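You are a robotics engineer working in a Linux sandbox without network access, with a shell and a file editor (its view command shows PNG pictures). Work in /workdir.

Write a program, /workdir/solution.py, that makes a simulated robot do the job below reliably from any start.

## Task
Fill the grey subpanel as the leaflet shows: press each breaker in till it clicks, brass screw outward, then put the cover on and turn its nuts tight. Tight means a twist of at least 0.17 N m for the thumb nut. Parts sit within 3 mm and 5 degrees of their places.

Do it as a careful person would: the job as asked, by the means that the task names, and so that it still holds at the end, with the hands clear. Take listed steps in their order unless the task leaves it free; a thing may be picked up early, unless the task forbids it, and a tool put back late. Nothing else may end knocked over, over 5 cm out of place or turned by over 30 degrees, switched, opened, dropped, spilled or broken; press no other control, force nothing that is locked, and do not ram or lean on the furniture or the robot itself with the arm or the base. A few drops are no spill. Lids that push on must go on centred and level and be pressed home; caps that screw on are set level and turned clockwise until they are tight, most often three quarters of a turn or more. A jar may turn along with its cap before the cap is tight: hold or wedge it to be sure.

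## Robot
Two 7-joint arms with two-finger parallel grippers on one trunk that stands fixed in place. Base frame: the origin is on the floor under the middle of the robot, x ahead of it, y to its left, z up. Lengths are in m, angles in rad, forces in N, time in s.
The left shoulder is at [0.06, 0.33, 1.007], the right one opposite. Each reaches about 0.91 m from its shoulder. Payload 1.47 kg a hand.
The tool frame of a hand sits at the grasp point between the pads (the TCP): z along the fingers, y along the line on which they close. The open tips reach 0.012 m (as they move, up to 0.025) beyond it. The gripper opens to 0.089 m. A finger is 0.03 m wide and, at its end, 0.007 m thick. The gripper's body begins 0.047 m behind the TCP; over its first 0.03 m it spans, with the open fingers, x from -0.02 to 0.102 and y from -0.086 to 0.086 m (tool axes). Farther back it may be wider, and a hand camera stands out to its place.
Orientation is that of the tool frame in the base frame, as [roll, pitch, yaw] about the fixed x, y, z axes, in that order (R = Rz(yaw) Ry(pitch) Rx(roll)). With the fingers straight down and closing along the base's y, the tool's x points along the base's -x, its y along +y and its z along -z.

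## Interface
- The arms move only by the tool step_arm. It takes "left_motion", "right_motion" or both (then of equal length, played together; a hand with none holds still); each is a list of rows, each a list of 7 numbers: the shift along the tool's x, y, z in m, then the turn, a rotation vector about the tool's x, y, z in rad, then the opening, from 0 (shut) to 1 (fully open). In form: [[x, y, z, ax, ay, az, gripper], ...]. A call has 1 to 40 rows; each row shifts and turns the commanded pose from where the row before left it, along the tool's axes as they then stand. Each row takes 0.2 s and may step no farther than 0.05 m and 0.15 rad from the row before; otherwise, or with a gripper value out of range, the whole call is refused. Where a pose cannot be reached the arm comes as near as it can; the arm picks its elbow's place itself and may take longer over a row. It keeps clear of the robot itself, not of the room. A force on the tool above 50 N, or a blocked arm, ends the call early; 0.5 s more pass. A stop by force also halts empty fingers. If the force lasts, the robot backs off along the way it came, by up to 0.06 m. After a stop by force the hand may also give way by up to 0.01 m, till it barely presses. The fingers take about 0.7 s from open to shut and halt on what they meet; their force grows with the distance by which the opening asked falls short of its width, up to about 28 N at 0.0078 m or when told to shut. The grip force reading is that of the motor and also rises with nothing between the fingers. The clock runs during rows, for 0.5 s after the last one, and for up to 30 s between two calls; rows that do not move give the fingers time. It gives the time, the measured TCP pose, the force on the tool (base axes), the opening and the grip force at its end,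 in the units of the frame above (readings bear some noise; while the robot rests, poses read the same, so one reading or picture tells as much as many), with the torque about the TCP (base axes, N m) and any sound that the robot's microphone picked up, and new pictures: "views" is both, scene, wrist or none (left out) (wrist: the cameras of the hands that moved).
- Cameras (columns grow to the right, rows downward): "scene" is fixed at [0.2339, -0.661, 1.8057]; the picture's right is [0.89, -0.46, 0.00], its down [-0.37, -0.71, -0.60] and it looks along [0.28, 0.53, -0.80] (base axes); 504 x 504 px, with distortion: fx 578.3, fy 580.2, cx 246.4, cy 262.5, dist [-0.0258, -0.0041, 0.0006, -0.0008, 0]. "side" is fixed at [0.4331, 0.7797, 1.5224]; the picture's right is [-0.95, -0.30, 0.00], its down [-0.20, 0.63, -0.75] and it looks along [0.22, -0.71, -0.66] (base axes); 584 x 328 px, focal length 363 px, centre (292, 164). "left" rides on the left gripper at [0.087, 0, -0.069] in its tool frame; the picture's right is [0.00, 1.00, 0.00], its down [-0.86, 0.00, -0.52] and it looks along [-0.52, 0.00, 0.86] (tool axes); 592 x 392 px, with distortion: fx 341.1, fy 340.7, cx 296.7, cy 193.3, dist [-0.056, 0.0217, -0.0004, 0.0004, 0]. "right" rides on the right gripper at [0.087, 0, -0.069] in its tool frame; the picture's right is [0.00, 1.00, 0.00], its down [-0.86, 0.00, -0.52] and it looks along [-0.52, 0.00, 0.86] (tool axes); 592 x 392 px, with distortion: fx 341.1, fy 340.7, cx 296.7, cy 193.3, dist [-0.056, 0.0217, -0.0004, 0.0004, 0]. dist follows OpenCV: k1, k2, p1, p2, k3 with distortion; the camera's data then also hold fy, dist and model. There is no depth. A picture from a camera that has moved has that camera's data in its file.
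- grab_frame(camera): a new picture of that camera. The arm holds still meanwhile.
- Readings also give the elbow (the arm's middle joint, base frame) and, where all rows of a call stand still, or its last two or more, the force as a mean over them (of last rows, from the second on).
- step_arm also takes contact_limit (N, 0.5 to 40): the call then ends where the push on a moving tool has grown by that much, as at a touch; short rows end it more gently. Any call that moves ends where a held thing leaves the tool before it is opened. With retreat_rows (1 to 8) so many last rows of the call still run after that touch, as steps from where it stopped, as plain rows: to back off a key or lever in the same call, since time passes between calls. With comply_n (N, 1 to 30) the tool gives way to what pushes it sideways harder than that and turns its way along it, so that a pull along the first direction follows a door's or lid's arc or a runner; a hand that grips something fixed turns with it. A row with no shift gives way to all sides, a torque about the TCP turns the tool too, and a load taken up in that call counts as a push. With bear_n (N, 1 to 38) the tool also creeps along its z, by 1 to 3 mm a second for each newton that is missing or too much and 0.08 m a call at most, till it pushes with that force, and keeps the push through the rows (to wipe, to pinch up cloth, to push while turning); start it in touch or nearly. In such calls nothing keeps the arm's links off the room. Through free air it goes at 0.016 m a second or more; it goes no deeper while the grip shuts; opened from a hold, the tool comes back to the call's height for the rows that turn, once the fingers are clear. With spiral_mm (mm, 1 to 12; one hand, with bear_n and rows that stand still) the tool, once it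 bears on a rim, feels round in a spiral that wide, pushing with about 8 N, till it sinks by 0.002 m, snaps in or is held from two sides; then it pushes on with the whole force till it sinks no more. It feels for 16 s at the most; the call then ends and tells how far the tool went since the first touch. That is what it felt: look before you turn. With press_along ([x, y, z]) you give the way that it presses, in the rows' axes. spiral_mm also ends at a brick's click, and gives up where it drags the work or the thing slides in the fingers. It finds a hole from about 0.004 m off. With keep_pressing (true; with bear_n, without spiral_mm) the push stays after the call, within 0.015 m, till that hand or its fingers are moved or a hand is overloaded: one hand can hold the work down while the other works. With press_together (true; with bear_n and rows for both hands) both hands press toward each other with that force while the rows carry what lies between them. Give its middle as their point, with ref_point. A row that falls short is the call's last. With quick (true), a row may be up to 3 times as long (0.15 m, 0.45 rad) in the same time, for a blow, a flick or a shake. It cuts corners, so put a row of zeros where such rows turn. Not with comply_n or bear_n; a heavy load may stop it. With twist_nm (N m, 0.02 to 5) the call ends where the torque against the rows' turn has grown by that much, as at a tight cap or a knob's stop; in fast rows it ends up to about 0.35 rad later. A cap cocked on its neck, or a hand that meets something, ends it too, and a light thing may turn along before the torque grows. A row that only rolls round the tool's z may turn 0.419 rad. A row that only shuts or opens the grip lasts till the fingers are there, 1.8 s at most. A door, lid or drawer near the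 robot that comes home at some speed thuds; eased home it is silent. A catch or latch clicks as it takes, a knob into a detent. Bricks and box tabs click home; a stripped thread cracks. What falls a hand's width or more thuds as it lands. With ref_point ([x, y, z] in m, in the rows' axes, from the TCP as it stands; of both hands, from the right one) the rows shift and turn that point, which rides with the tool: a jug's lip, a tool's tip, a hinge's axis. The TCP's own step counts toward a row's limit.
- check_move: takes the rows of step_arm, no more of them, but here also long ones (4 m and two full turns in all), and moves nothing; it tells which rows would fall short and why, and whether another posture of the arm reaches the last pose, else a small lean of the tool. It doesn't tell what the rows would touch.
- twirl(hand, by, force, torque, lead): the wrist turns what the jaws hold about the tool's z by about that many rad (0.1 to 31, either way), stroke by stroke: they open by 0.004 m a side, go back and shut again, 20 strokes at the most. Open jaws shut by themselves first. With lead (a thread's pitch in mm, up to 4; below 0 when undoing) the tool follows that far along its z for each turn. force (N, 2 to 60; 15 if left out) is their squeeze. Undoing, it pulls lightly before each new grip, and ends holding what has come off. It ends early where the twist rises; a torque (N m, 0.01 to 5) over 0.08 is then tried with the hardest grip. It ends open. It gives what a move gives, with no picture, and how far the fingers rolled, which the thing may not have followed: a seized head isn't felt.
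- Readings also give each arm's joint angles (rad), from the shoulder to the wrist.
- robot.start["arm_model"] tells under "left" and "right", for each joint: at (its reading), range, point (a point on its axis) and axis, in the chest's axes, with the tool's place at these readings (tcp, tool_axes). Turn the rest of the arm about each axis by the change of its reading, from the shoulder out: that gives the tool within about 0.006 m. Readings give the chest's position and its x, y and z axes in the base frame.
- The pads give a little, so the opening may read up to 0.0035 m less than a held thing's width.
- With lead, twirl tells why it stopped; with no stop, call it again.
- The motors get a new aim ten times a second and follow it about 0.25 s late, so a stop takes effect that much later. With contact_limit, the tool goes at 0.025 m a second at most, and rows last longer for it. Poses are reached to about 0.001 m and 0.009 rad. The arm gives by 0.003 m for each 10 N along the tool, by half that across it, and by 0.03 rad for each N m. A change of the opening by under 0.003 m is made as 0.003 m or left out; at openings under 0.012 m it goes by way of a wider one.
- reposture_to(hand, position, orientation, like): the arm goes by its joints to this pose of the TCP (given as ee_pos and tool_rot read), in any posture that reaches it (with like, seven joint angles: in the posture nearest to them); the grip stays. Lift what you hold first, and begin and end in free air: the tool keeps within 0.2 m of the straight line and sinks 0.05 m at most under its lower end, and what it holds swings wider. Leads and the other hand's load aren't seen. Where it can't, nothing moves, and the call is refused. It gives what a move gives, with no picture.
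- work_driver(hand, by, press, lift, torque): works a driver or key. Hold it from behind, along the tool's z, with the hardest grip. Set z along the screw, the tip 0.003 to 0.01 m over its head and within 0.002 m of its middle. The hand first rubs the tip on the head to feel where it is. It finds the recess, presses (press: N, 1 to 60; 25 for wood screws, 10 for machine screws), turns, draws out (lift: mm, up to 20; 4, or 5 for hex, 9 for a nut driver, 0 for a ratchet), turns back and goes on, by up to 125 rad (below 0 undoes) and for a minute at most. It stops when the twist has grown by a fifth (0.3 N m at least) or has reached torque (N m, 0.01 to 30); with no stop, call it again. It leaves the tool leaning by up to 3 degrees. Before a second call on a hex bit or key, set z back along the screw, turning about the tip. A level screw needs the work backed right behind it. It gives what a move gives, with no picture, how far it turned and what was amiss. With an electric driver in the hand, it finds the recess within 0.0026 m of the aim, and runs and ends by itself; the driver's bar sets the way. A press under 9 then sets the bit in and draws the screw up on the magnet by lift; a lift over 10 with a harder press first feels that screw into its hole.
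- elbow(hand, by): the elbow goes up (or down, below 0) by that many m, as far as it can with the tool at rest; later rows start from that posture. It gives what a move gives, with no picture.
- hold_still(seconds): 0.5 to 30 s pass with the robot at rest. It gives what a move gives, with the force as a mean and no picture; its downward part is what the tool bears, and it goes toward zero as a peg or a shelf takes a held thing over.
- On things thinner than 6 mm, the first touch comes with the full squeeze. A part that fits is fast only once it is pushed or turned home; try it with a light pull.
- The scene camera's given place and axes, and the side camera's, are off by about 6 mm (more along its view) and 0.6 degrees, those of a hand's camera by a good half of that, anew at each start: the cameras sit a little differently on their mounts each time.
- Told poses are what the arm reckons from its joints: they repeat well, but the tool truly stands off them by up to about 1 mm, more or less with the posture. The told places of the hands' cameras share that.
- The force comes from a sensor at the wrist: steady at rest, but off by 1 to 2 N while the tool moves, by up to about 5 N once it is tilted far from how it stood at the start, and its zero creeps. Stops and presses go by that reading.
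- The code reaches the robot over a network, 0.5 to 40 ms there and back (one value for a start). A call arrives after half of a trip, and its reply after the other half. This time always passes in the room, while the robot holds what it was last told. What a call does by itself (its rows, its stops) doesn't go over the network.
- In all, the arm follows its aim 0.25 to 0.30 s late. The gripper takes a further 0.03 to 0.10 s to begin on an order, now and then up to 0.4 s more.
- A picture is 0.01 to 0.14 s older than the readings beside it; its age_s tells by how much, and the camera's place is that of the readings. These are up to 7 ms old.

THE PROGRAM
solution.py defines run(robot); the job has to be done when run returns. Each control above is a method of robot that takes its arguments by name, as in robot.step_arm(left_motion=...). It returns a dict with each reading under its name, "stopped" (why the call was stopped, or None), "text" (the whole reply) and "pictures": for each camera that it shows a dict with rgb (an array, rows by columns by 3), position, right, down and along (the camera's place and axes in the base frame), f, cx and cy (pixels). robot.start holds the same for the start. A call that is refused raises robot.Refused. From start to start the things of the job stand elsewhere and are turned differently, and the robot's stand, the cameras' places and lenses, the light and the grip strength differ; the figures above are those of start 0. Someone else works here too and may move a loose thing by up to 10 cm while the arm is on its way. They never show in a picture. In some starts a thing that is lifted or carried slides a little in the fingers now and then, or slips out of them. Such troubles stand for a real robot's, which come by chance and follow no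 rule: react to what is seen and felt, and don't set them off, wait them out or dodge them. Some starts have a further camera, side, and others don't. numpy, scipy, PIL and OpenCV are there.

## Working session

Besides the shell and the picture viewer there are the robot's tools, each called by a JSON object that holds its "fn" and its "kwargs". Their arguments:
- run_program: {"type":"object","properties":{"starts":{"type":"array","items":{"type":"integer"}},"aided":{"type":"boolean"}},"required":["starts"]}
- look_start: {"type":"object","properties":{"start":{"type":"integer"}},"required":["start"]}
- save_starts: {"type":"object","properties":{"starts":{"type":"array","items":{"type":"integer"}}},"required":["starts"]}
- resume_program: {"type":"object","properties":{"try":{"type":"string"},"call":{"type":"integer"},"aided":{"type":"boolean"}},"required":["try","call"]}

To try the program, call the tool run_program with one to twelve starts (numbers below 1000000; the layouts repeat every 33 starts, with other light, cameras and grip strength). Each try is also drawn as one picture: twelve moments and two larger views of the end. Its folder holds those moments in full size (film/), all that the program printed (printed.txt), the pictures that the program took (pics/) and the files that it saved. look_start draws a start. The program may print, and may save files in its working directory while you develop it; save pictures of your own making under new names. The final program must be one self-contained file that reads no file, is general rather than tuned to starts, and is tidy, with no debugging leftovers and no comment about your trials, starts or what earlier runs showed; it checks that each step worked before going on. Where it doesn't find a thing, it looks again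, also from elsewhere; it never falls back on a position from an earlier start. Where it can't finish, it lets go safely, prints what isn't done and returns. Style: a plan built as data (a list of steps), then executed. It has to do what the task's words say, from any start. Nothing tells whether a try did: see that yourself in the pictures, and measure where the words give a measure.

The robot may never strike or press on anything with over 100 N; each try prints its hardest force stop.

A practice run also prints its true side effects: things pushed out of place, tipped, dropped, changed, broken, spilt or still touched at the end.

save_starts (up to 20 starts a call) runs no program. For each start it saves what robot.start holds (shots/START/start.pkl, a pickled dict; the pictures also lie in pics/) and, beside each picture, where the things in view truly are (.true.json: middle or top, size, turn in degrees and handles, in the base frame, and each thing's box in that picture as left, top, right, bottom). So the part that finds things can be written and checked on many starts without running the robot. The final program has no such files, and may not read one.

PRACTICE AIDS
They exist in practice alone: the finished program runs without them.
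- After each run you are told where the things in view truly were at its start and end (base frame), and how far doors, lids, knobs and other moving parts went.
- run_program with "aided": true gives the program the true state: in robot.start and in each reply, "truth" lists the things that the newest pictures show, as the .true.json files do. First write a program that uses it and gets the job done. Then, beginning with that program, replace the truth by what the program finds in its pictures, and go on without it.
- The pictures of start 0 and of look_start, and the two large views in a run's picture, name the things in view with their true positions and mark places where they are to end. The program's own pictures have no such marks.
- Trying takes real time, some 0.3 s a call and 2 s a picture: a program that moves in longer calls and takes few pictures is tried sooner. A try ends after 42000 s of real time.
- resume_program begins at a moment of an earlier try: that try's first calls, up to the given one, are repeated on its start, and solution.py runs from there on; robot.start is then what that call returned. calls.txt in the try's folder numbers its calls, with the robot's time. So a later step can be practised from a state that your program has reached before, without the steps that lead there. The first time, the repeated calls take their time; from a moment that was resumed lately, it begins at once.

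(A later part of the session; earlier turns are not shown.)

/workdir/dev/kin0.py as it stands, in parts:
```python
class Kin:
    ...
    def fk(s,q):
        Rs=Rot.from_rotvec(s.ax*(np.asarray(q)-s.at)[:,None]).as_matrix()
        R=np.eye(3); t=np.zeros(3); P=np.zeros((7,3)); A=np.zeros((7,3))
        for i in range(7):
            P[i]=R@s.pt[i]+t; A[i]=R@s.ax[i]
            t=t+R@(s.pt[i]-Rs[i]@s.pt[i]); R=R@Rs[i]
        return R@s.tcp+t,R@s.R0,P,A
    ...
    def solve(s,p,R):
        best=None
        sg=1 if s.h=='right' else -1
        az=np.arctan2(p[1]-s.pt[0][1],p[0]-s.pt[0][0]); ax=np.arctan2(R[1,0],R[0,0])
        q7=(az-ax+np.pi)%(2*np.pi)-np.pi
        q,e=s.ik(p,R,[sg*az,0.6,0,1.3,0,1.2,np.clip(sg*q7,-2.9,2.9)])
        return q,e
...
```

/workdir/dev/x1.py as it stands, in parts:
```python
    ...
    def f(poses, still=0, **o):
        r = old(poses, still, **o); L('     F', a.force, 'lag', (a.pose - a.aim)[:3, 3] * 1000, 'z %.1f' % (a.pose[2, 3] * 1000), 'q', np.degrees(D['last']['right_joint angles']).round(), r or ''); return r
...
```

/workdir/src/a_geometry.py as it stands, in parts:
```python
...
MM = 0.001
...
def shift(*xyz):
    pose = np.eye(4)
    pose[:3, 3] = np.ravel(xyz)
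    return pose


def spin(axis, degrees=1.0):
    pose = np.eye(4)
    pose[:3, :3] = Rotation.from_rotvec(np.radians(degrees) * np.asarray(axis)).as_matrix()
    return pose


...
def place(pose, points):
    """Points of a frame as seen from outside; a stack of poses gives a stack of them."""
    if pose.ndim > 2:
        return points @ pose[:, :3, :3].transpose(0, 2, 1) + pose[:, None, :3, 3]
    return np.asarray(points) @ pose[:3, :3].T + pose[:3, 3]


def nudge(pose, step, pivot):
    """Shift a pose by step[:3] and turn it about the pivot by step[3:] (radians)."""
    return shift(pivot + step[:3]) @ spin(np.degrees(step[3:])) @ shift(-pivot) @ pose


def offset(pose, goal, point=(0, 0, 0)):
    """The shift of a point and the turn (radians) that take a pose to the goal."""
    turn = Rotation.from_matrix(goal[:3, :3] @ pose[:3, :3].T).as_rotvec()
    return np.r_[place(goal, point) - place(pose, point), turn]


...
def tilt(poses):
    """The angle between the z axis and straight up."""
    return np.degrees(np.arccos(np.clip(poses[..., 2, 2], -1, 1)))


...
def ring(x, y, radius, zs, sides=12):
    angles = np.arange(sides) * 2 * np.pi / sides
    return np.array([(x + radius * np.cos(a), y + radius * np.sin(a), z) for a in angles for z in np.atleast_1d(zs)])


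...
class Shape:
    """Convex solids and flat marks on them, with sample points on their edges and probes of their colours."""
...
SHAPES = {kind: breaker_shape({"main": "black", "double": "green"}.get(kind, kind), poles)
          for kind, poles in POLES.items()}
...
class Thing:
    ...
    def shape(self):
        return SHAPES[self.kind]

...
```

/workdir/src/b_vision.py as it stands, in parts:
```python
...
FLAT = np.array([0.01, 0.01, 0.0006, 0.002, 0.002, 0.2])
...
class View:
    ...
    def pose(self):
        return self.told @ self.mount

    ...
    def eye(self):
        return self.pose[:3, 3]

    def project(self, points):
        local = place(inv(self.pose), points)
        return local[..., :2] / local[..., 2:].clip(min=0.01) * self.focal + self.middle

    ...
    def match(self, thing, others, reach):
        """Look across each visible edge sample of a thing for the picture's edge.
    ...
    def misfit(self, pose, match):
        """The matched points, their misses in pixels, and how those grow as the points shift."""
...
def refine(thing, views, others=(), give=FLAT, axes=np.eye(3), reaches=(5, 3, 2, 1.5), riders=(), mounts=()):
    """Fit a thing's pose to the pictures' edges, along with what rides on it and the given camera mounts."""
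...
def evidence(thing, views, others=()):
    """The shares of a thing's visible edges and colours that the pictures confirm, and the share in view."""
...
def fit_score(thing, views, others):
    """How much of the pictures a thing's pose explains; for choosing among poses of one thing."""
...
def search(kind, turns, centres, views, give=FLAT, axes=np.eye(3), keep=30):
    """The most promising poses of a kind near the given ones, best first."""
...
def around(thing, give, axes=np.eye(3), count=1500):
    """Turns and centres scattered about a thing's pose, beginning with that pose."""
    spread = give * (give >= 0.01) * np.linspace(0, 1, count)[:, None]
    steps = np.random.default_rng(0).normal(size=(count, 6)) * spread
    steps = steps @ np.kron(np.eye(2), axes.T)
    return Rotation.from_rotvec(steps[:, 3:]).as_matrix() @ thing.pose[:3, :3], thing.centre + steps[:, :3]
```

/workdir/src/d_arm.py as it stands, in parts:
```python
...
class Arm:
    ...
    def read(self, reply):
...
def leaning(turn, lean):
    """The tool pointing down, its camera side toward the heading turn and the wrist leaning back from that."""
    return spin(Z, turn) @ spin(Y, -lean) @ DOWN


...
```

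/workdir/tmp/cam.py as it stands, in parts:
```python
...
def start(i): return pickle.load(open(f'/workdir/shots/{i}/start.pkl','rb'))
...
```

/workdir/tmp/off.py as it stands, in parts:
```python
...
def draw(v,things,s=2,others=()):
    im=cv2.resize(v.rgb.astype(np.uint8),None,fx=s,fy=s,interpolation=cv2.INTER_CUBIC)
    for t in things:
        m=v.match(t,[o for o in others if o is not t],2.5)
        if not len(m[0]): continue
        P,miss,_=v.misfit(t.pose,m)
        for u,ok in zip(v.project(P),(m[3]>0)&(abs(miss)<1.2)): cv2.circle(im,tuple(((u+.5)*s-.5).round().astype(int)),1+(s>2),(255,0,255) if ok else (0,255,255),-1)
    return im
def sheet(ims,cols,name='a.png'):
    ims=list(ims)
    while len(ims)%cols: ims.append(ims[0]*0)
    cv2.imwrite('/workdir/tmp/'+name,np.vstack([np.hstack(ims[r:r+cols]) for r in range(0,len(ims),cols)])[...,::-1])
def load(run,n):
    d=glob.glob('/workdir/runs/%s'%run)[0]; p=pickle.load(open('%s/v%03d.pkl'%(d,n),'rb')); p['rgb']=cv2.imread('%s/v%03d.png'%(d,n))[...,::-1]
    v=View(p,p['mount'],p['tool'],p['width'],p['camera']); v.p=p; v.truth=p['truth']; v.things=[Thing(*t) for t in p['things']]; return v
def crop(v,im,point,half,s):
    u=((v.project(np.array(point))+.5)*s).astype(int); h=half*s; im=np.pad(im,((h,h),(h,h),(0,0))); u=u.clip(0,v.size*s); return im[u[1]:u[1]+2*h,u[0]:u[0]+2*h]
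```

```bash
cd /workdir/tmp && cat > t21.py <<'E'
from off import *
U=np.array([1e3]*3+[57.3]*3)
TRIM={(201,'left'):-.4,(201,'right'):.5,(202,'left'):0,(202,'right'):-.3,(203,'left'):.5,(203,'right'):-1.15}
STEADY=np.array([0.002,0.0005,0.0003,0.006,0.008,0.004]); GR=np.array([0.01,0.0006,0.01,0.008,0.2,0.004])
def tr(v,t):
    c=[u for u in v.truth or [] if t.kind in u['name']]
    if not c: return None
    u=min(c,key=lambda u:norm(u['centre']-t.centre)); return (np.array(u['centre'])-t.centre)*1e3,u['tilt']
for s in map(int,sys.argv[1:]):
    run='020_start%d'%s; hold=None; last=-5
    for n in range(19,260):
        try: v=load(run,n)
        except Exception: break
        h=[t for t in v.things if t.held]
        if not h: hold=None; continue
        t=h[0]; T=v.p['tool']; others=[o for o in v.things if o is not t]
        if hold is None: hold=v.p['hold']@shift(0,-TRIM[s,v.camera]*MM,0)
        t.pose=T@inv(hold); p=t.pose
        axes=(T@spin(Y,-31))[:3,:3]
        a=refine(Thing(t.kind,p),[v],others,STEADY,axes)
        found=search(t.kind,*around(t,GR,axes),[v],GR,axes,keep=6)[:2]
        found=[refine(g,[v],others,GR,axes) for g in [Thing(t.kind,p),*found]]
        b=max(found,key=lambda g:fit_score(g,[v],others)); sa,sb=fit_score(a,[v],others),fit_score(b,[v],others)
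        n_=len(v.match(a,others,2.5)[0])
        use=b if sb>sa+4+0.06*n_ else a; hold=inv(use.pose)@T
        ta,tb=tr(v,a),tr(v,b)
        if ta is not None and (t.kind=='nut' or use is b or norm(ta[0])>2.6 or sb-sa>8): print(s,n,t.kind,'n%d %.0f %.0f'%(n_,sa,sb),'SLID' if use is b else '    ','A',ta[0].round(1),'%.1f'%tilt(a.pose),'B',tb[0].round(1),'%.1f'%tilt(b.pose),'true tilt',ta[1],flush=True)
E
(python t21.py 201 202 > o1.txt &  python t21.py 203 > o2.txt; wait); cat o1.txt o2.txt
```

```text
201 30 double n304 -25 67 SLID A [-0.9 -0.9 -5.1] 0.4 B [ 1.3 -0.7  0.4] 7.8 true tilt 2
201 32 double n325 89 89      A [ 2.5 -1.   1. ] 0.2 B [ 2.5 -1.   0.8] 0.3 true tilt 6
201 34 double n324 84 55      A [ 1.8 -1.3  1.4] 0.3 B [ 1.7 -1.4  0.5] 0.4 true tilt 7
201 35 double n325 81 81      A [ 2.  -1.5  1.3] 0.1 B [ 2.  -1.6  1.1] 0.1 true tilt 7
201 46 nut n37 7 11      A [-1.  -1.6 -0.1] 0.1 B [-0.8 -1.3 -1.7] 7.0 true tilt 0
201 49 nut n38 5 8      A [-1.9 -0.6 -0.9] 0.1 B [-1.5 -0.7  0.4] 3.9 true tilt 0
201 52 nut n36 5 11      A [-1.2 -0.4 -0.7] 0.2 B [-0.7 -0.6  0.9] 4.4 true tilt 0
201 55 nut n38 15 20      A [0.5 0.2 0. ] 0.1 B [-0.4 -0.7 -2.9] 2.5 true tilt 0
201 58 nut n37 4 9      A [-1.9 -0.6 -0.7] 0.3 B [-1.5 -0.7  0.3] 4.1 true tilt 0
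201 61 nut n37 18 19      A [-0.   0.1 -1.2] 0.3 B [-0.4 -0.  -2. ] 2.8 true tilt 0
201 67 nut n37 18 20      A [0.6 0.3 0.4] 0.1 B [ 0.   0.3 -0.8] 3.1 true tilt 0
201 70 nut n39 10 16      A [0.4 0.6 0.1] 0.5 B [-0.5  0.6 -1.9] 3.4 true tilt 2
201 73 nut n37 6 10      A [-1.7 -0.6 -0.4] 0.1 B [-1.9 -0.6 -0.6] 3.2 true tilt 0
201 76 nut n35 17 21      A [-0.   0.2  0.2] 0.3 B [-0.6 -0.1 -2.2] 3.7 true tilt 0
201 79 nut n35 9 12      A [-0.3  1.1  0. ] 0.6 B [3.2 1.  4.6] 13.3 true tilt 0
201 94 nut n36 4 12 SLID A [0.1 0.4 0.5] 0.1 B [-1.1 -0.  -4. ] 5.2 true tilt 4
201 97 nut n36 6 11      A [-1.9 -1.2 -0.6] 0.3 B [-2.  -1.  -1.7] 3.7 true tilt 0
201 100 nut n37 6 12      A [-1.9 -1.6 -0.6] 0.3 B [-2.2 -1.5 -2.1] 2.7 true tilt 1
202 47 red n143 31 87 SLID A [ 0.2 -0.2  0.3] 1.3 B [ 0.1  0.3 -0.4] 0.3 true tilt 1
202 50 nut n38 11 13      A [ 0.5 -0.5 -0.1] 0.4 B [ 0.9 -0.3  1.2] 1.7 true tilt 2
202 132 nut n37 3 7      A [0.5 0.4 0.1] 0.5 B [ 4.6 -3.7 20.1] 106.3 true tilt 0
202 133 nut n35 3 7      A [0.4 1.5 0. ] 2.7 B [ 2.3 -0.7  3. ] 17.0 true tilt 3
202 134 nut n35 3 5      A [ 1.1  1.1 -0.6] 12.7 B [ 1.   1.1 -0. ] 15.2 true tilt 12
203 66 red n153 30 82 SLID A [-1.2 -2.  -8. ] 0.1 B [-0.8 -1.6 -1.2] 3.6 true tilt 4
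203 71 red n108 65 66      A [-0.7 -2.1 -1.9] 0.6 B [-0.7 -2.1 -2.1] 0.8 true tilt 1
203 80 blue n119 49 72 SLID A [-0.3 -1.3 -0.3] 0.3 B [-0.6 -1.4 -1.1] 0.5 true tilt 0
203 119 blue n130 59 79 SLID A [-0.4 -1.5 -2.7] 0.2 B [ 0.2 -1.4 -1.5] 3.2 true tilt 3
203 126 blue n189 25 118 SLID A [ 0.8 -0.9 -5.2] 0.4 B [ 0.8 -0.5 -1.6] 2.7 true tilt 2
203 132 white n175 51 77 SLID A [ 0.1 -1.8 -4.2] 0.8 B [-0.  -1.5 -1. ] 2.5 true tilt 3
203 138 white n140 52 78 SLID A [-0.5 -1.6 -4.4] 0.5 B [-0.4 -1.3 -1.8] 1.2 true tilt 1
203 144 cover n318 133 135      A [0.5 2.8 0.3] 0.2 B [ 0.5 -7.1  0.4] 0.1 true tilt 0
203 145 cover n304 120 122      A [0.9 3.2 0.3] 0.2 B [0.9 3.2 0.3] 0.2 true tilt 0
203 148 nut n35 12 16      A [ -76.7  149.4 -100.7] 0.6 B [-74.4 146.6 -94.9] 9.8 true tilt 0
203 149 nut n36 8 10      A [-78.3 151.5 -87.7] 9.6 B [-76.8 149.7 -83.7] 5.5 true tilt 0
203 155 nut n37 10 15      A [ 0.4  2.5 -1.4] 0.3 B [2.  0.9 0.2] 15.6 true tilt 1
203 156 nut n37 10 12      A [-0.1  2.5 -1.3] 10.8 B [1.3 0.4 4.9] 2.2 true tilt 11
203 162 nut n37 11 15      A [ 12.1 -20.7 -95. ] 0.6 B [ 12.6 -20.9 -94. ] 2.6 true tilt 117
203 163 nut n36 6 10      A [ 11.6 -22.9 -77. ] 3.2 B [ 12.1 -23.1 -75.9] 0.2 true tilt 117
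203 179 nut n37 10 13      A [-0.3  2.8 -1.6] 0.3 B [-0.5  2.8 -2.4] 3.5 true tilt 1
203 180 nut n36 15 16      A [ 0.1  1.6 -2.4] 14.0 B [ 0.1  1.6 -1.5] 15.0 true tilt 14
203 188 nut n37 13 17      A [ 0.8 -1.1  0.8] 0.5 B [ 0.1 -1.6 -1.7] 2.3 true tilt 1
203 189 nut n37 13 16      A [ 1.  -0.8  0.5] 2.4 B [-0.  -1.5 -2.3] 0.3 true tilt 3
203 194 nut n37 -3 5 SLID A [15.2  1.   4.6] 0.5 B [ -1.5  -2.  -12.5] 77.1 true tilt 113
203 195 nut n45 4 11      A [ -3.7  -2.1 -12.2] 83.8 B [ -4.6  -2.2 -13.3] 88.1 true tilt 106
203 247 nut n45 -5 22 SLID A [ 2.1 -2.1  2.1] 0.1 B [ 0.3 -2.4 21.3] 35.4 true tilt 90
```

```bash
cd /workdir/tmp && cat > t22.py <<'E'
from off import *
GR=np.array([0.01,0.0006,0.01,0.008,0.2,0.004])
v=load('020_start201',30); t=[t for t in v.things if t.held][0]; T=v.p['tool']; others=[o for o in v.things if o is not t]; axes=(T@spin(Y,-31))[:3,:3]
found=search(t.kind,*around(t,GR,axes),[v],GR,axes,keep=6)
found=[refine(g,[v],others,GR,axes) for g in found]
for g in found: print(offset(t.pose,g.pose,t.shape.centre)*np.array([1e3]*3+[57.3]*3),fit_score(g,[v],others),evidence(g,[v],others))
b=max(found,key=lambda g:fit_score(g,[v],others)); ims=[draw(v,[b],3)[300:1050,450:1350]]
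res=[]
for a in (-9,-6,-3,3,6):
    piv=place(b.pose,[0,0,.06]); g=refine(Thing(t.kind,nudge(b.pose,np.r_[0,0,0,T[:3,1]*np.radians(a)],piv)),[v],others,GR,axes,reaches=(3,2,1.5)); res.append(g)
    print(a,offset(t.pose,g.pose,t.shape.centre)*np.array([1e3]*3+[57.3]*3),fit_score(g,[v],others),evidence(g,[v],others))
ims.append(draw(v,[max(res,key=lambda g:fit_score(g,[v],others))],3)[300:1050,450:1350])
sheet(ims,2)
E
python t22.py
```

```text
[-2.34  0.17 -5.62  0.05  7.65 -0.09] 65.82669282624053 (np.float64(0.5846153846153846), np.float64(0.9459894353693182), 0.3735632183908046)
[-2.21  0.24 -5.24 -0.02  7.75 -0.1 ] 69.18588811404715 (np.float64(0.6073619631901841), np.float64(0.9475652521306818), 0.37471264367816093)
[-0.05 -0.04 -4.68 -0.12  2.41 -0.05] 126.80047906372235 (np.float64(0.8056426332288401), np.float64(0.8718705610795454), 0.36666666666666664)
[-2.38  0.17 -5.75  0.05  7.59 -0.08] 65.2081687586359 (np.float64(0.5753846153846154), np.float64(0.9471879438920454), 0.3735632183908046)
[-0.05 -0.04 -4.68 -0.12  2.41 -0.05] 126.63547168690583 (np.float64(0.8025078369905956), np.float64(0.8718705610795454), 0.36666666666666664)
[ 8.95 -0.39 -7.94  0.03 23.52 -0.01] -2.6872915143150333 (np.float64(0.4484304932735426), np.float64(0.5354981780052185), 0.25632183908045975)
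-9 [-2.03  0.08 -2.31 -0.19  9.32 -0.06] 33.3693384216305 (np.float64(0.47257383966244726), np.float64(0.9576737253289473), 0.27241379310344827)
-6 [-2.1   0.1  -4.71 -0.16  7.91 -0.04] 68.20867812435668 (np.float64(0.595679012345679), np.float64(0.9539905894886364), 0.3724137931034483)
-3 [-1.38  0.21 -4.55 -0.01  4.77 -0.05] 56.02592630408389 (np.float64(0.6074766355140186), np.float64(0.904541015625), 0.3689655172413793)
3 [-0.03 -0.03 -4.65 -0.13  2.39 -0.07] 126.60279448978552 (np.float64(0.8056426332288401), np.float64(0.8718483664772727), 0.36666666666666664)
6 [ 2.13  0.05 -4.   -0.37 -3.52  0.02] 26.786406433582037 (np.float64(0.5537974683544303), np.float64(0.7970458984375), 0.3632183908045977)
```

View /workdir/tmp/a.png

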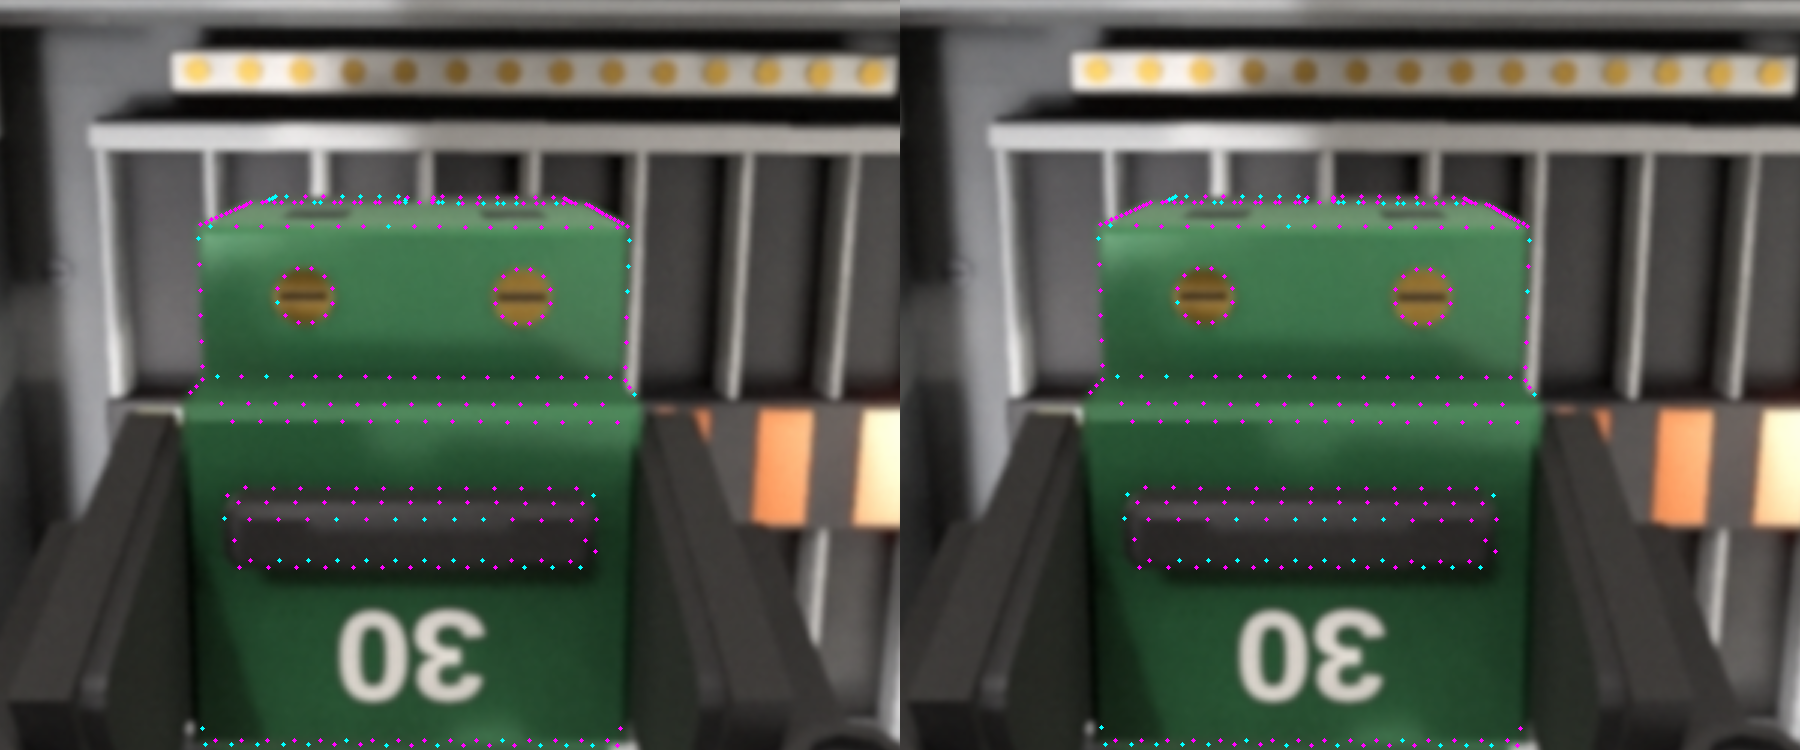

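```bash
cd /workdir/tmp && cat > t23.py <<'E'
from off import *
ims=[]
for run,n in [('020_start201',46),('020_start201',55),('020_start201',58),('020_start202',132),('020_start202',131),('020_start202',136),('020_start202',137),('020_start202',148),('020_start202',149),('020_start202',150),('020_start203',246),('020_start203',247)]:
    v=load(run,n); T=v.p['tool']; ns=[t for t in v.things if t.kind=='nut']
    h=[t for t in ns if t.held]
    t=h[0] if h else min(ns,key=lambda t:norm(v.project(t.centre)-[296,200]))
    if h: refine(t,[v],(),np.array([0.002,0.0005,0.0003,0.006,0.008,0.004]),(T@spin(Y,-31))[:3,:3])
    else: refine(t,[v],(),FLAT)
    half=int(0.016*341/norm(t.centre-v.eye)); s=8
    ims.append(cv2.resize(crop(v,draw(v,[t],s),t.centre,half,s),(400,400),interpolation=cv2.INTER_AREA))
sheet(ims,4)
E
python t23.py
```

```text
(no output)
```

View /workdir/tmp/a.png

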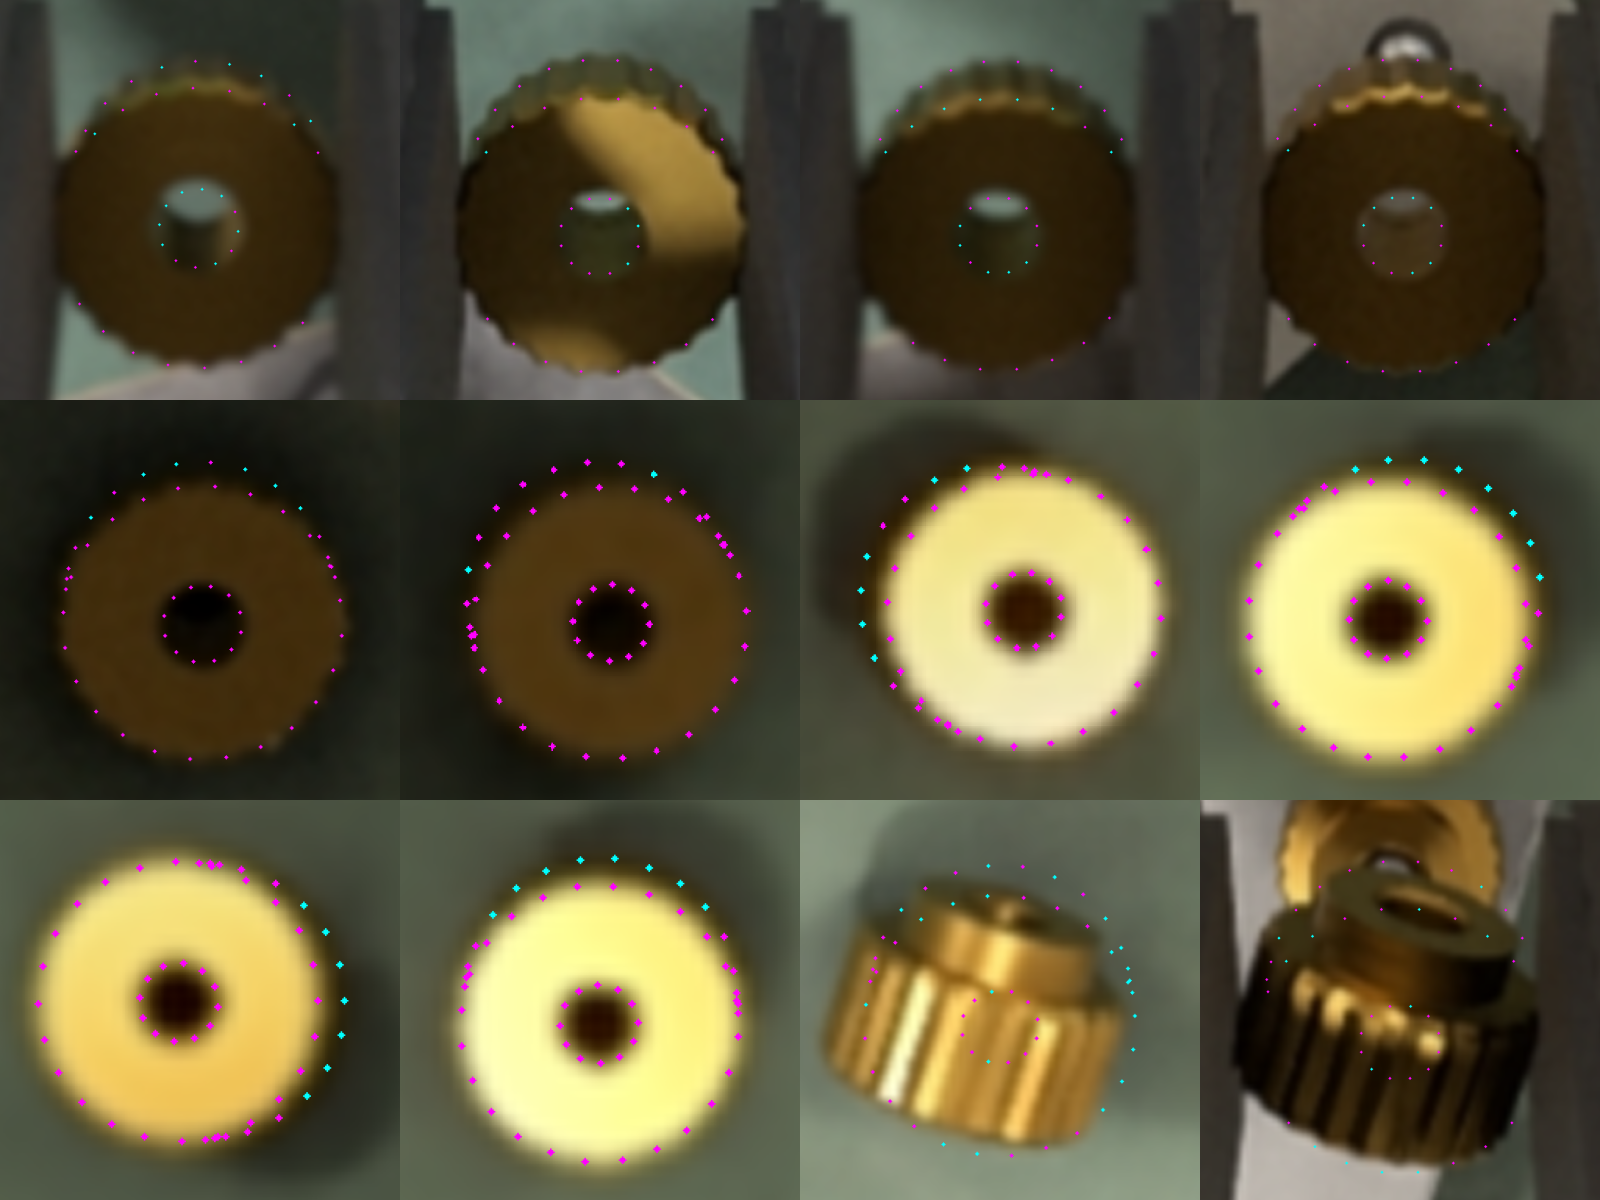

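```bash
cd /workdir/tmp && cat > t24.py <<'E'
from off import *
ST=np.array([0.002,0.0005,0.0003,0.006,0.008,0.004])
cases=[]
for run,ns in [('020_start201',range(44,101)),('020_start202',range(131,175))]:
    for n in ns:
        v=load(run,n); T=v.p['tool']
        for t in v.things:
            if t.kind=='nut' and tilt(t.pose)<1 and not t.fitted and norm(t.centre-v.eye)<0.2 and (t.held or t.pose[2,3]<0.745) and evidence(refine(Thing('nut',t.pose),[v]),[v])[0]>.75: cases.append((v,t,T))
print(len(cases),sum(t.held for _,t,_ in cases),[u for u in cases[0][0].truth if 'nut' in u['name']][:1])
def trial(R,h,z0,z1,rc=6.8):
    SHAPES['nut']=Shape([ring(0,0,R,(z0,z1),24),ring(0,0,rc,(0,z0))],[ring(0,0,h,z1)],round_=True); out={}
    for v,t,T in cases:
        g=Thing('nut',t.pose); refine(g,[v],(),FLAT*[1,1,.1,1,1,1] if not t.held else np.array([.005,.005,.0001,.002,.002,.002]))
        m=v.match(g,(),3); P,miss,slope=v.misfit(g.pose,m); rad=(P-place(g.pose,m[0]*[0,0,1])); rad/=norm(rad,axis=1,keepdims=True)
        mm=-miss/np.einsum('ij,ij->i',slope,rad)*1e3
        for p,x,w in zip(m[0]*1e3,mm,m[3]):
            k=('hole' if norm(p[:2])<4 else 'top' if p[2]>z1-.1 else 'low' if abs(p[2]-z0)<.1 else 'x')+('H' if t.held else 'B')
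            if w>0: out.setdefault(k,[]).append(x)
    print((R,h,z0,z1),{k:'%.2f±%.2f(%d)'%(np.median(x),np.median(np.abs(x-np.median(x))),len(x)) for k,x in sorted(out.items())})
for a in [(10.4,3,4.6,15),(10.7,3.2,4.6,15),(10.7,3.2,6,15),(10.9,3.2,5,15)]: trial(*a)
E
python t24.py
```

```text
34 13 [{'name': 'thumb nut', 'centre': [0.561, 0.071, 0.747], 'size': [0.022, 0.022, 0.015], 'yaw': -114.0, 'tilt': 0, 'foot_top_z': [0.74, 0.755]}]
(10.4, 3, 4.6, 15) {'holeB': '0.21±0.13(247)', 'holeH': '0.35±0.25(153)', 'lowB': '0.08±0.30(208)', 'lowH': '0.04±0.12(118)', 'topB': '0.04±0.20(496)', 'topH': '0.04±0.14(197)', 'xB': '0.02±0.26(123)', 'xH': '-0.00±0.02(2)'}
(10.7, 3.2, 4.6, 15) {'holeB': '0.05±0.12(246)', 'holeH': '0.16±0.13(155)', 'lowB': '-0.13±0.22(202)', 'lowH': '-0.15±0.16(114)', 'topB': '-0.20±0.20(496)', 'topH': '-0.06±0.15(190)', 'xB': '-0.26±0.25(123)', 'xH': '0.04±0.05(2)'}
(10.7, 3.2, 6, 15) {'holeB': '0.04±0.14(246)', 'holeH': '0.15±0.18(154)', 'lowB': '-0.05±0.33(203)', 'lowH': '0.02±0.10(112)', 'topB': '-0.20±0.20(496)', 'topH': '-0.04±0.14(190)', 'xB': '-0.26±0.23(123)', 'xH': '-0.04±0.00(1)'}
(10.9, 3.2, 5, 15) {'holeB': '0.04±0.12(247)', 'holeH': '0.19±0.12(154)', 'lowB': '-0.28±0.27(197)', 'lowH': '-0.20±0.14(111)', 'topB': '-0.37±0.19(496)', 'topH': '-0.15±0.19(187)', 'xB': '-0.38±0.18(123)', 'xH': '-0.11±0.00(1)'}
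```

```bash
cd /workdir/tmp && cat > k1.py <<'E'
from off import *
Rot=Rotation
exec(open('../src/d_arm.py').read()); exec(open('../dev/kin0.py').read())
p=pickle.load(open('/workdir/shots/0/start.pkl','rb'))
for h,s in (('left',1),('right',-1)):
    K=Kin(p,h)
    def ik(T,q3=-.5):
        q=np.array([.5,.4,q3,1.6,0,1.2,0])
        for k in range(200):
            p1,R1,P,A=K.fk(q); e=np.r_[T[:3,3]-p1,.3*Rot.from_matrix(T[:3,:3]@R1.T).as_rotvec()]; J=np.vstack([np.cross(A,p1-P).T,.3*A.T]); J[:,2]=0
            q=q+.5*J.T@np.linalg.solve(J@J.T+1e-4*np.eye(6),e)
        return np.degrees(q).round(),norm(e).round(4)
    for pos,turn,lean in [((.45,.42,1.02),0,0),((.55,.45,.98),0,10),((.58,.48,.98),0,20),((.55,.05,.76),-30,25),((.62,-.14,.82),-40,25),((.6,.3,.8),0,25),((.58,.33,1.0),0,31),((.5,.33,1.0),0,31)]:
        T=leaning(turn*s,lean); T[:3,3]=pos[0],pos[1]*s,pos[2]; print(h,pos,turn,lean,*ik(T))
E
python k1.py; grep -E "REPOSTURE|joint 1" -B1 ../runs/020_start20[0-3]/log.txt | cut -c1-200 | head -30
```

```text
left (0.45, 0.42, 1.02) 0 0 [ 19. -17. -29. 124.  -9.  72.  -5.] 0.0
left (0.55, 0.45, 0.98) 0 10 [ 14.  -1. -29. 118.   3.  53. -16.] 0.0
left (0.58, 0.48, 0.98) 0 20 [ 11.   1. -29. 121.  10.  40. -24.] 0.0
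left (0.55, 0.05, 0.76) -30 25 [ 64.  35. -29. 120.  73.  11. -57.] 0.0
left (0.62, -0.14, 0.82) -40 25 [ 62.  50. -29.  82.  39.  30. -23.] 0.0
left (0.6, 0.3, 0.8) 0 25 [ 38.  24. -29. 130.  52.   7. -37.] 0.0
left (0.58, 0.33, 1.0) 0 31 [ 29. -11. -29. 134. -12.  25.   9.] 0.0
left (0.5, 0.33, 1.0) 0 31 [ 29. -29. -29. 148. -28.  29.  20.] 0.0
right (0.45, 0.42, 1.02) 0 0 [ 19. -17. -29. 124.  -9.  72.  -5.] 0.0
right (0.55, 0.45, 0.98) 0 10 [ 14.  -1. -29. 118.   3.  53. -16.] 0.0
right (0.58, 0.48, 0.98) 0 20 [ 11.   1. -29. 120.  10.  40. -24.] 0.0
right (0.55, 0.05, 0.76) -30 25 [ 64.  35. -29. 121.  73.  11. -57.] 0.0
right (0.62, -0.14, 0.82) -40 25 [ 62.  50. -29.  82.  39.  30. -23.] 0.0
right (0.6, 0.3, 0.8) 0 25 [ 38.  24. -29. 130.  52.   7. -37.] 0.0
right (0.58, 0.33, 1.0) 0 31 [ 29. -11. -29. 134. -12.  25.   8.] 0.0
right (0.5, 0.33, 1.0) 0 31 [ 29. -29. -29. 148. -28.  29.  20.] 0.0
../runs/020_start200/log.txt-  507 c283  RECOVER 7 v81
../runs/020_start200/log.txt:  518 c289    REPOSTURE None
--
../runs/020_start202/log.txt-  317 c246   v45 follow flat white ok [ 2.8  0.3  0.2 -0.  -0.  -0.5] e0.85 c0.96 s0.38  truth[ 0.2 -0.3  0.5] tilt 0
../runs/020_start202/log.txt:  317 c248    check right hand would fall short: row 7, 8 (row 7: joint 1 at its end (1 is at the shoulder); short by 0.016 m and 0.052 rad; another posture of the arm rea
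--
../runs/020_start202/log.txt-  346 c271    check left hand would fall short: row 5, 8, 9, 10 (row 5: the arm would meet the other arm; short by 0.015 m and 0.0 rad; no clear posture reaches the last p
../runs/020_start202/log.txt:  346 c272    check right hand would fall short: row 4, 5, 6 (row 4: joint 1 at its end (1 is at the shoulder); short by 0.001 m and 0.175 rad; another posture of the arm 
../runs/020_start202/log.txt:  346 c273    check right hand would fall short: row 16 (row 16: joint 1 at its end (1 is at the shoulder); short by 0.012 m and 0.0 rad; another posture of the arm reache
../runs/020_start202/log.txt:  346 c274    check right hand would fall short: row 17 (row 17: joint 1 at its end (1 is at the shoulder); short by 0.012 m and 0.0 rad; another posture of the arm reache
../runs/020_start202/log.txt:  346 c275    check right hand would fall short: row 11, 12, 13, 14, 15 (row 11: joint 1 at its end (1 is at the shoulder); short by 0.007 m and 0.052 rad; another posture
../runs/020_start202/log.txt:  346 c276    check right hand would fall short: row 9, 10, 11, 12, 13, 14 (row 9: joint 1 at its end (1 is at the shoulder); short by 0.01 m and 0.087 rad; another postur
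../runs/020_start202/log.txt:  346 c277    check right hand would fall short: row 4, 5, 6 (row 4: joint 1 at its end (1 is at the shoulder); short by 0.001 m and 0.175 rad; another posture of the arm 
../runs/020_start202/log.txt:  346 c278    check right hand would fall short: row 16 (row 16: joint 1 at its end (1 is at the shoulder); short by 0.012 m and 0.0 rad; another posture of the arm reache
../runs/020_start202/log.txt:  346 c279    check right hand would fall short: row 17 (row 17: joint 1 at its end (1 is at the shoulder); short by 0.012 m and 0.0 rad; another posture of the arm reache
../runs/020_start202/log.txt:  346 c280    check right hand would fall short: row 4, 5, 6 (row 4: joint 1 at its end (1 is at the shoulder); short by 0.002 m and 0.157 rad; another posture of the arm 
../runs/020_start202/log.txt:  346 c281    check right hand would fall short: row 18 (row 18: joint 1 at its end (1 is at the shoulder); short by 0.012 m and 0.0 rad; another posture of the arm reache
../runs/020_start202/log.txt:  346 c282    check right hand would fall short: row 18 (row 18: joint 1 at its end (1 is at the shoulder); short by 0.012 m and 0.0 rad; another posture of the arm reache
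../runs/020_start202/log.txt:  346 c283    check right hand would fall short: row 10, 11 (row 10: joint 1 at its end (1 is at the shoulder); short by 0.07 m and 0.244 rad; another posture of the arm r
../runs/020_start202/log.txt:  346 c284    check right hand would fall short: row 10, 11 (row 10: joint 1 at its end (1 is at the shoulder); short by 0.036 m and 0.14 rad; another posture of the arm r
../runs/020_start202/log.txt:  346 c285    check right hand would fall short: row 9, 10 (row 9: joint 1 at its end (1 is at the shoulder); short by 0.086 m and 0.244 rad; another posture of the arm re
../runs/020_start202/log.txt:  346 c286    check right hand would fall short: row 10, 11 (row 10: joint 1 at its end (1 is at the shoulder); short by 0.073 m and 0.175 rad; another posture of the arm 
../runs/020_start202/log.txt:  346 c287    check right hand would fall short: row 9, 10 (row 9: joint 1 at its end (1 is at the shoulder); short by 0.084 m and 0.175 rad; another posture of the arm re
../runs/020_start202/log.txt:  346 c288    check right hand would fall short: row 9, 10 (row 9: joint 1 at its end (1 is at the shoulder); short by 0.091 m and 0.192 rad; another posture of the arm re
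../runs/020_start202/log.txt:  346 c289    check right hand would fall short: row 9, 10 (row 9: joint 1 at its end (1 is at the shoulder); short by 0.105 m and 0.244 rad; another posture of the arm re
../runs/020_start202/log.txt:  346 c290    check right hand would fall short: row 10, 11 (row 10: joint 1 at its end (1 is at the shoulder); short by 0.084 m and 0.175 rad; another posture of the arm 
../runs/020_start202/log.txt:  346 c291    check right hand would fall short: row 10, 11 (row 10: joint 1 at its end (1 is at the shoulder); short by 0.068 m and 0.14 rad; another posture of the arm r
../runs/020_start202/log.txt:  346 c292    check right hand would fall short: row 9, 10 (row 9: joint 1 at its end (1 is at the shoulder); short by 0.103 m and 0.209 rad; another posture of the arm re
../runs/020_start202/log.txt:  346 c293    check right hand would fall short: row 10, 11 (row 10: joint 1 at its end (1 is at the shoulder); short by 0.07 m and 0.227 rad; another posture of the arm r
../runs/020_start202/log.txt:  346 c294    check right hand would fall short: row 9, 10 (row 9: joint 1 at its end (1 is at the shoulder); short by 0.094 m and 0.175 rad; another posture of the arm re
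```

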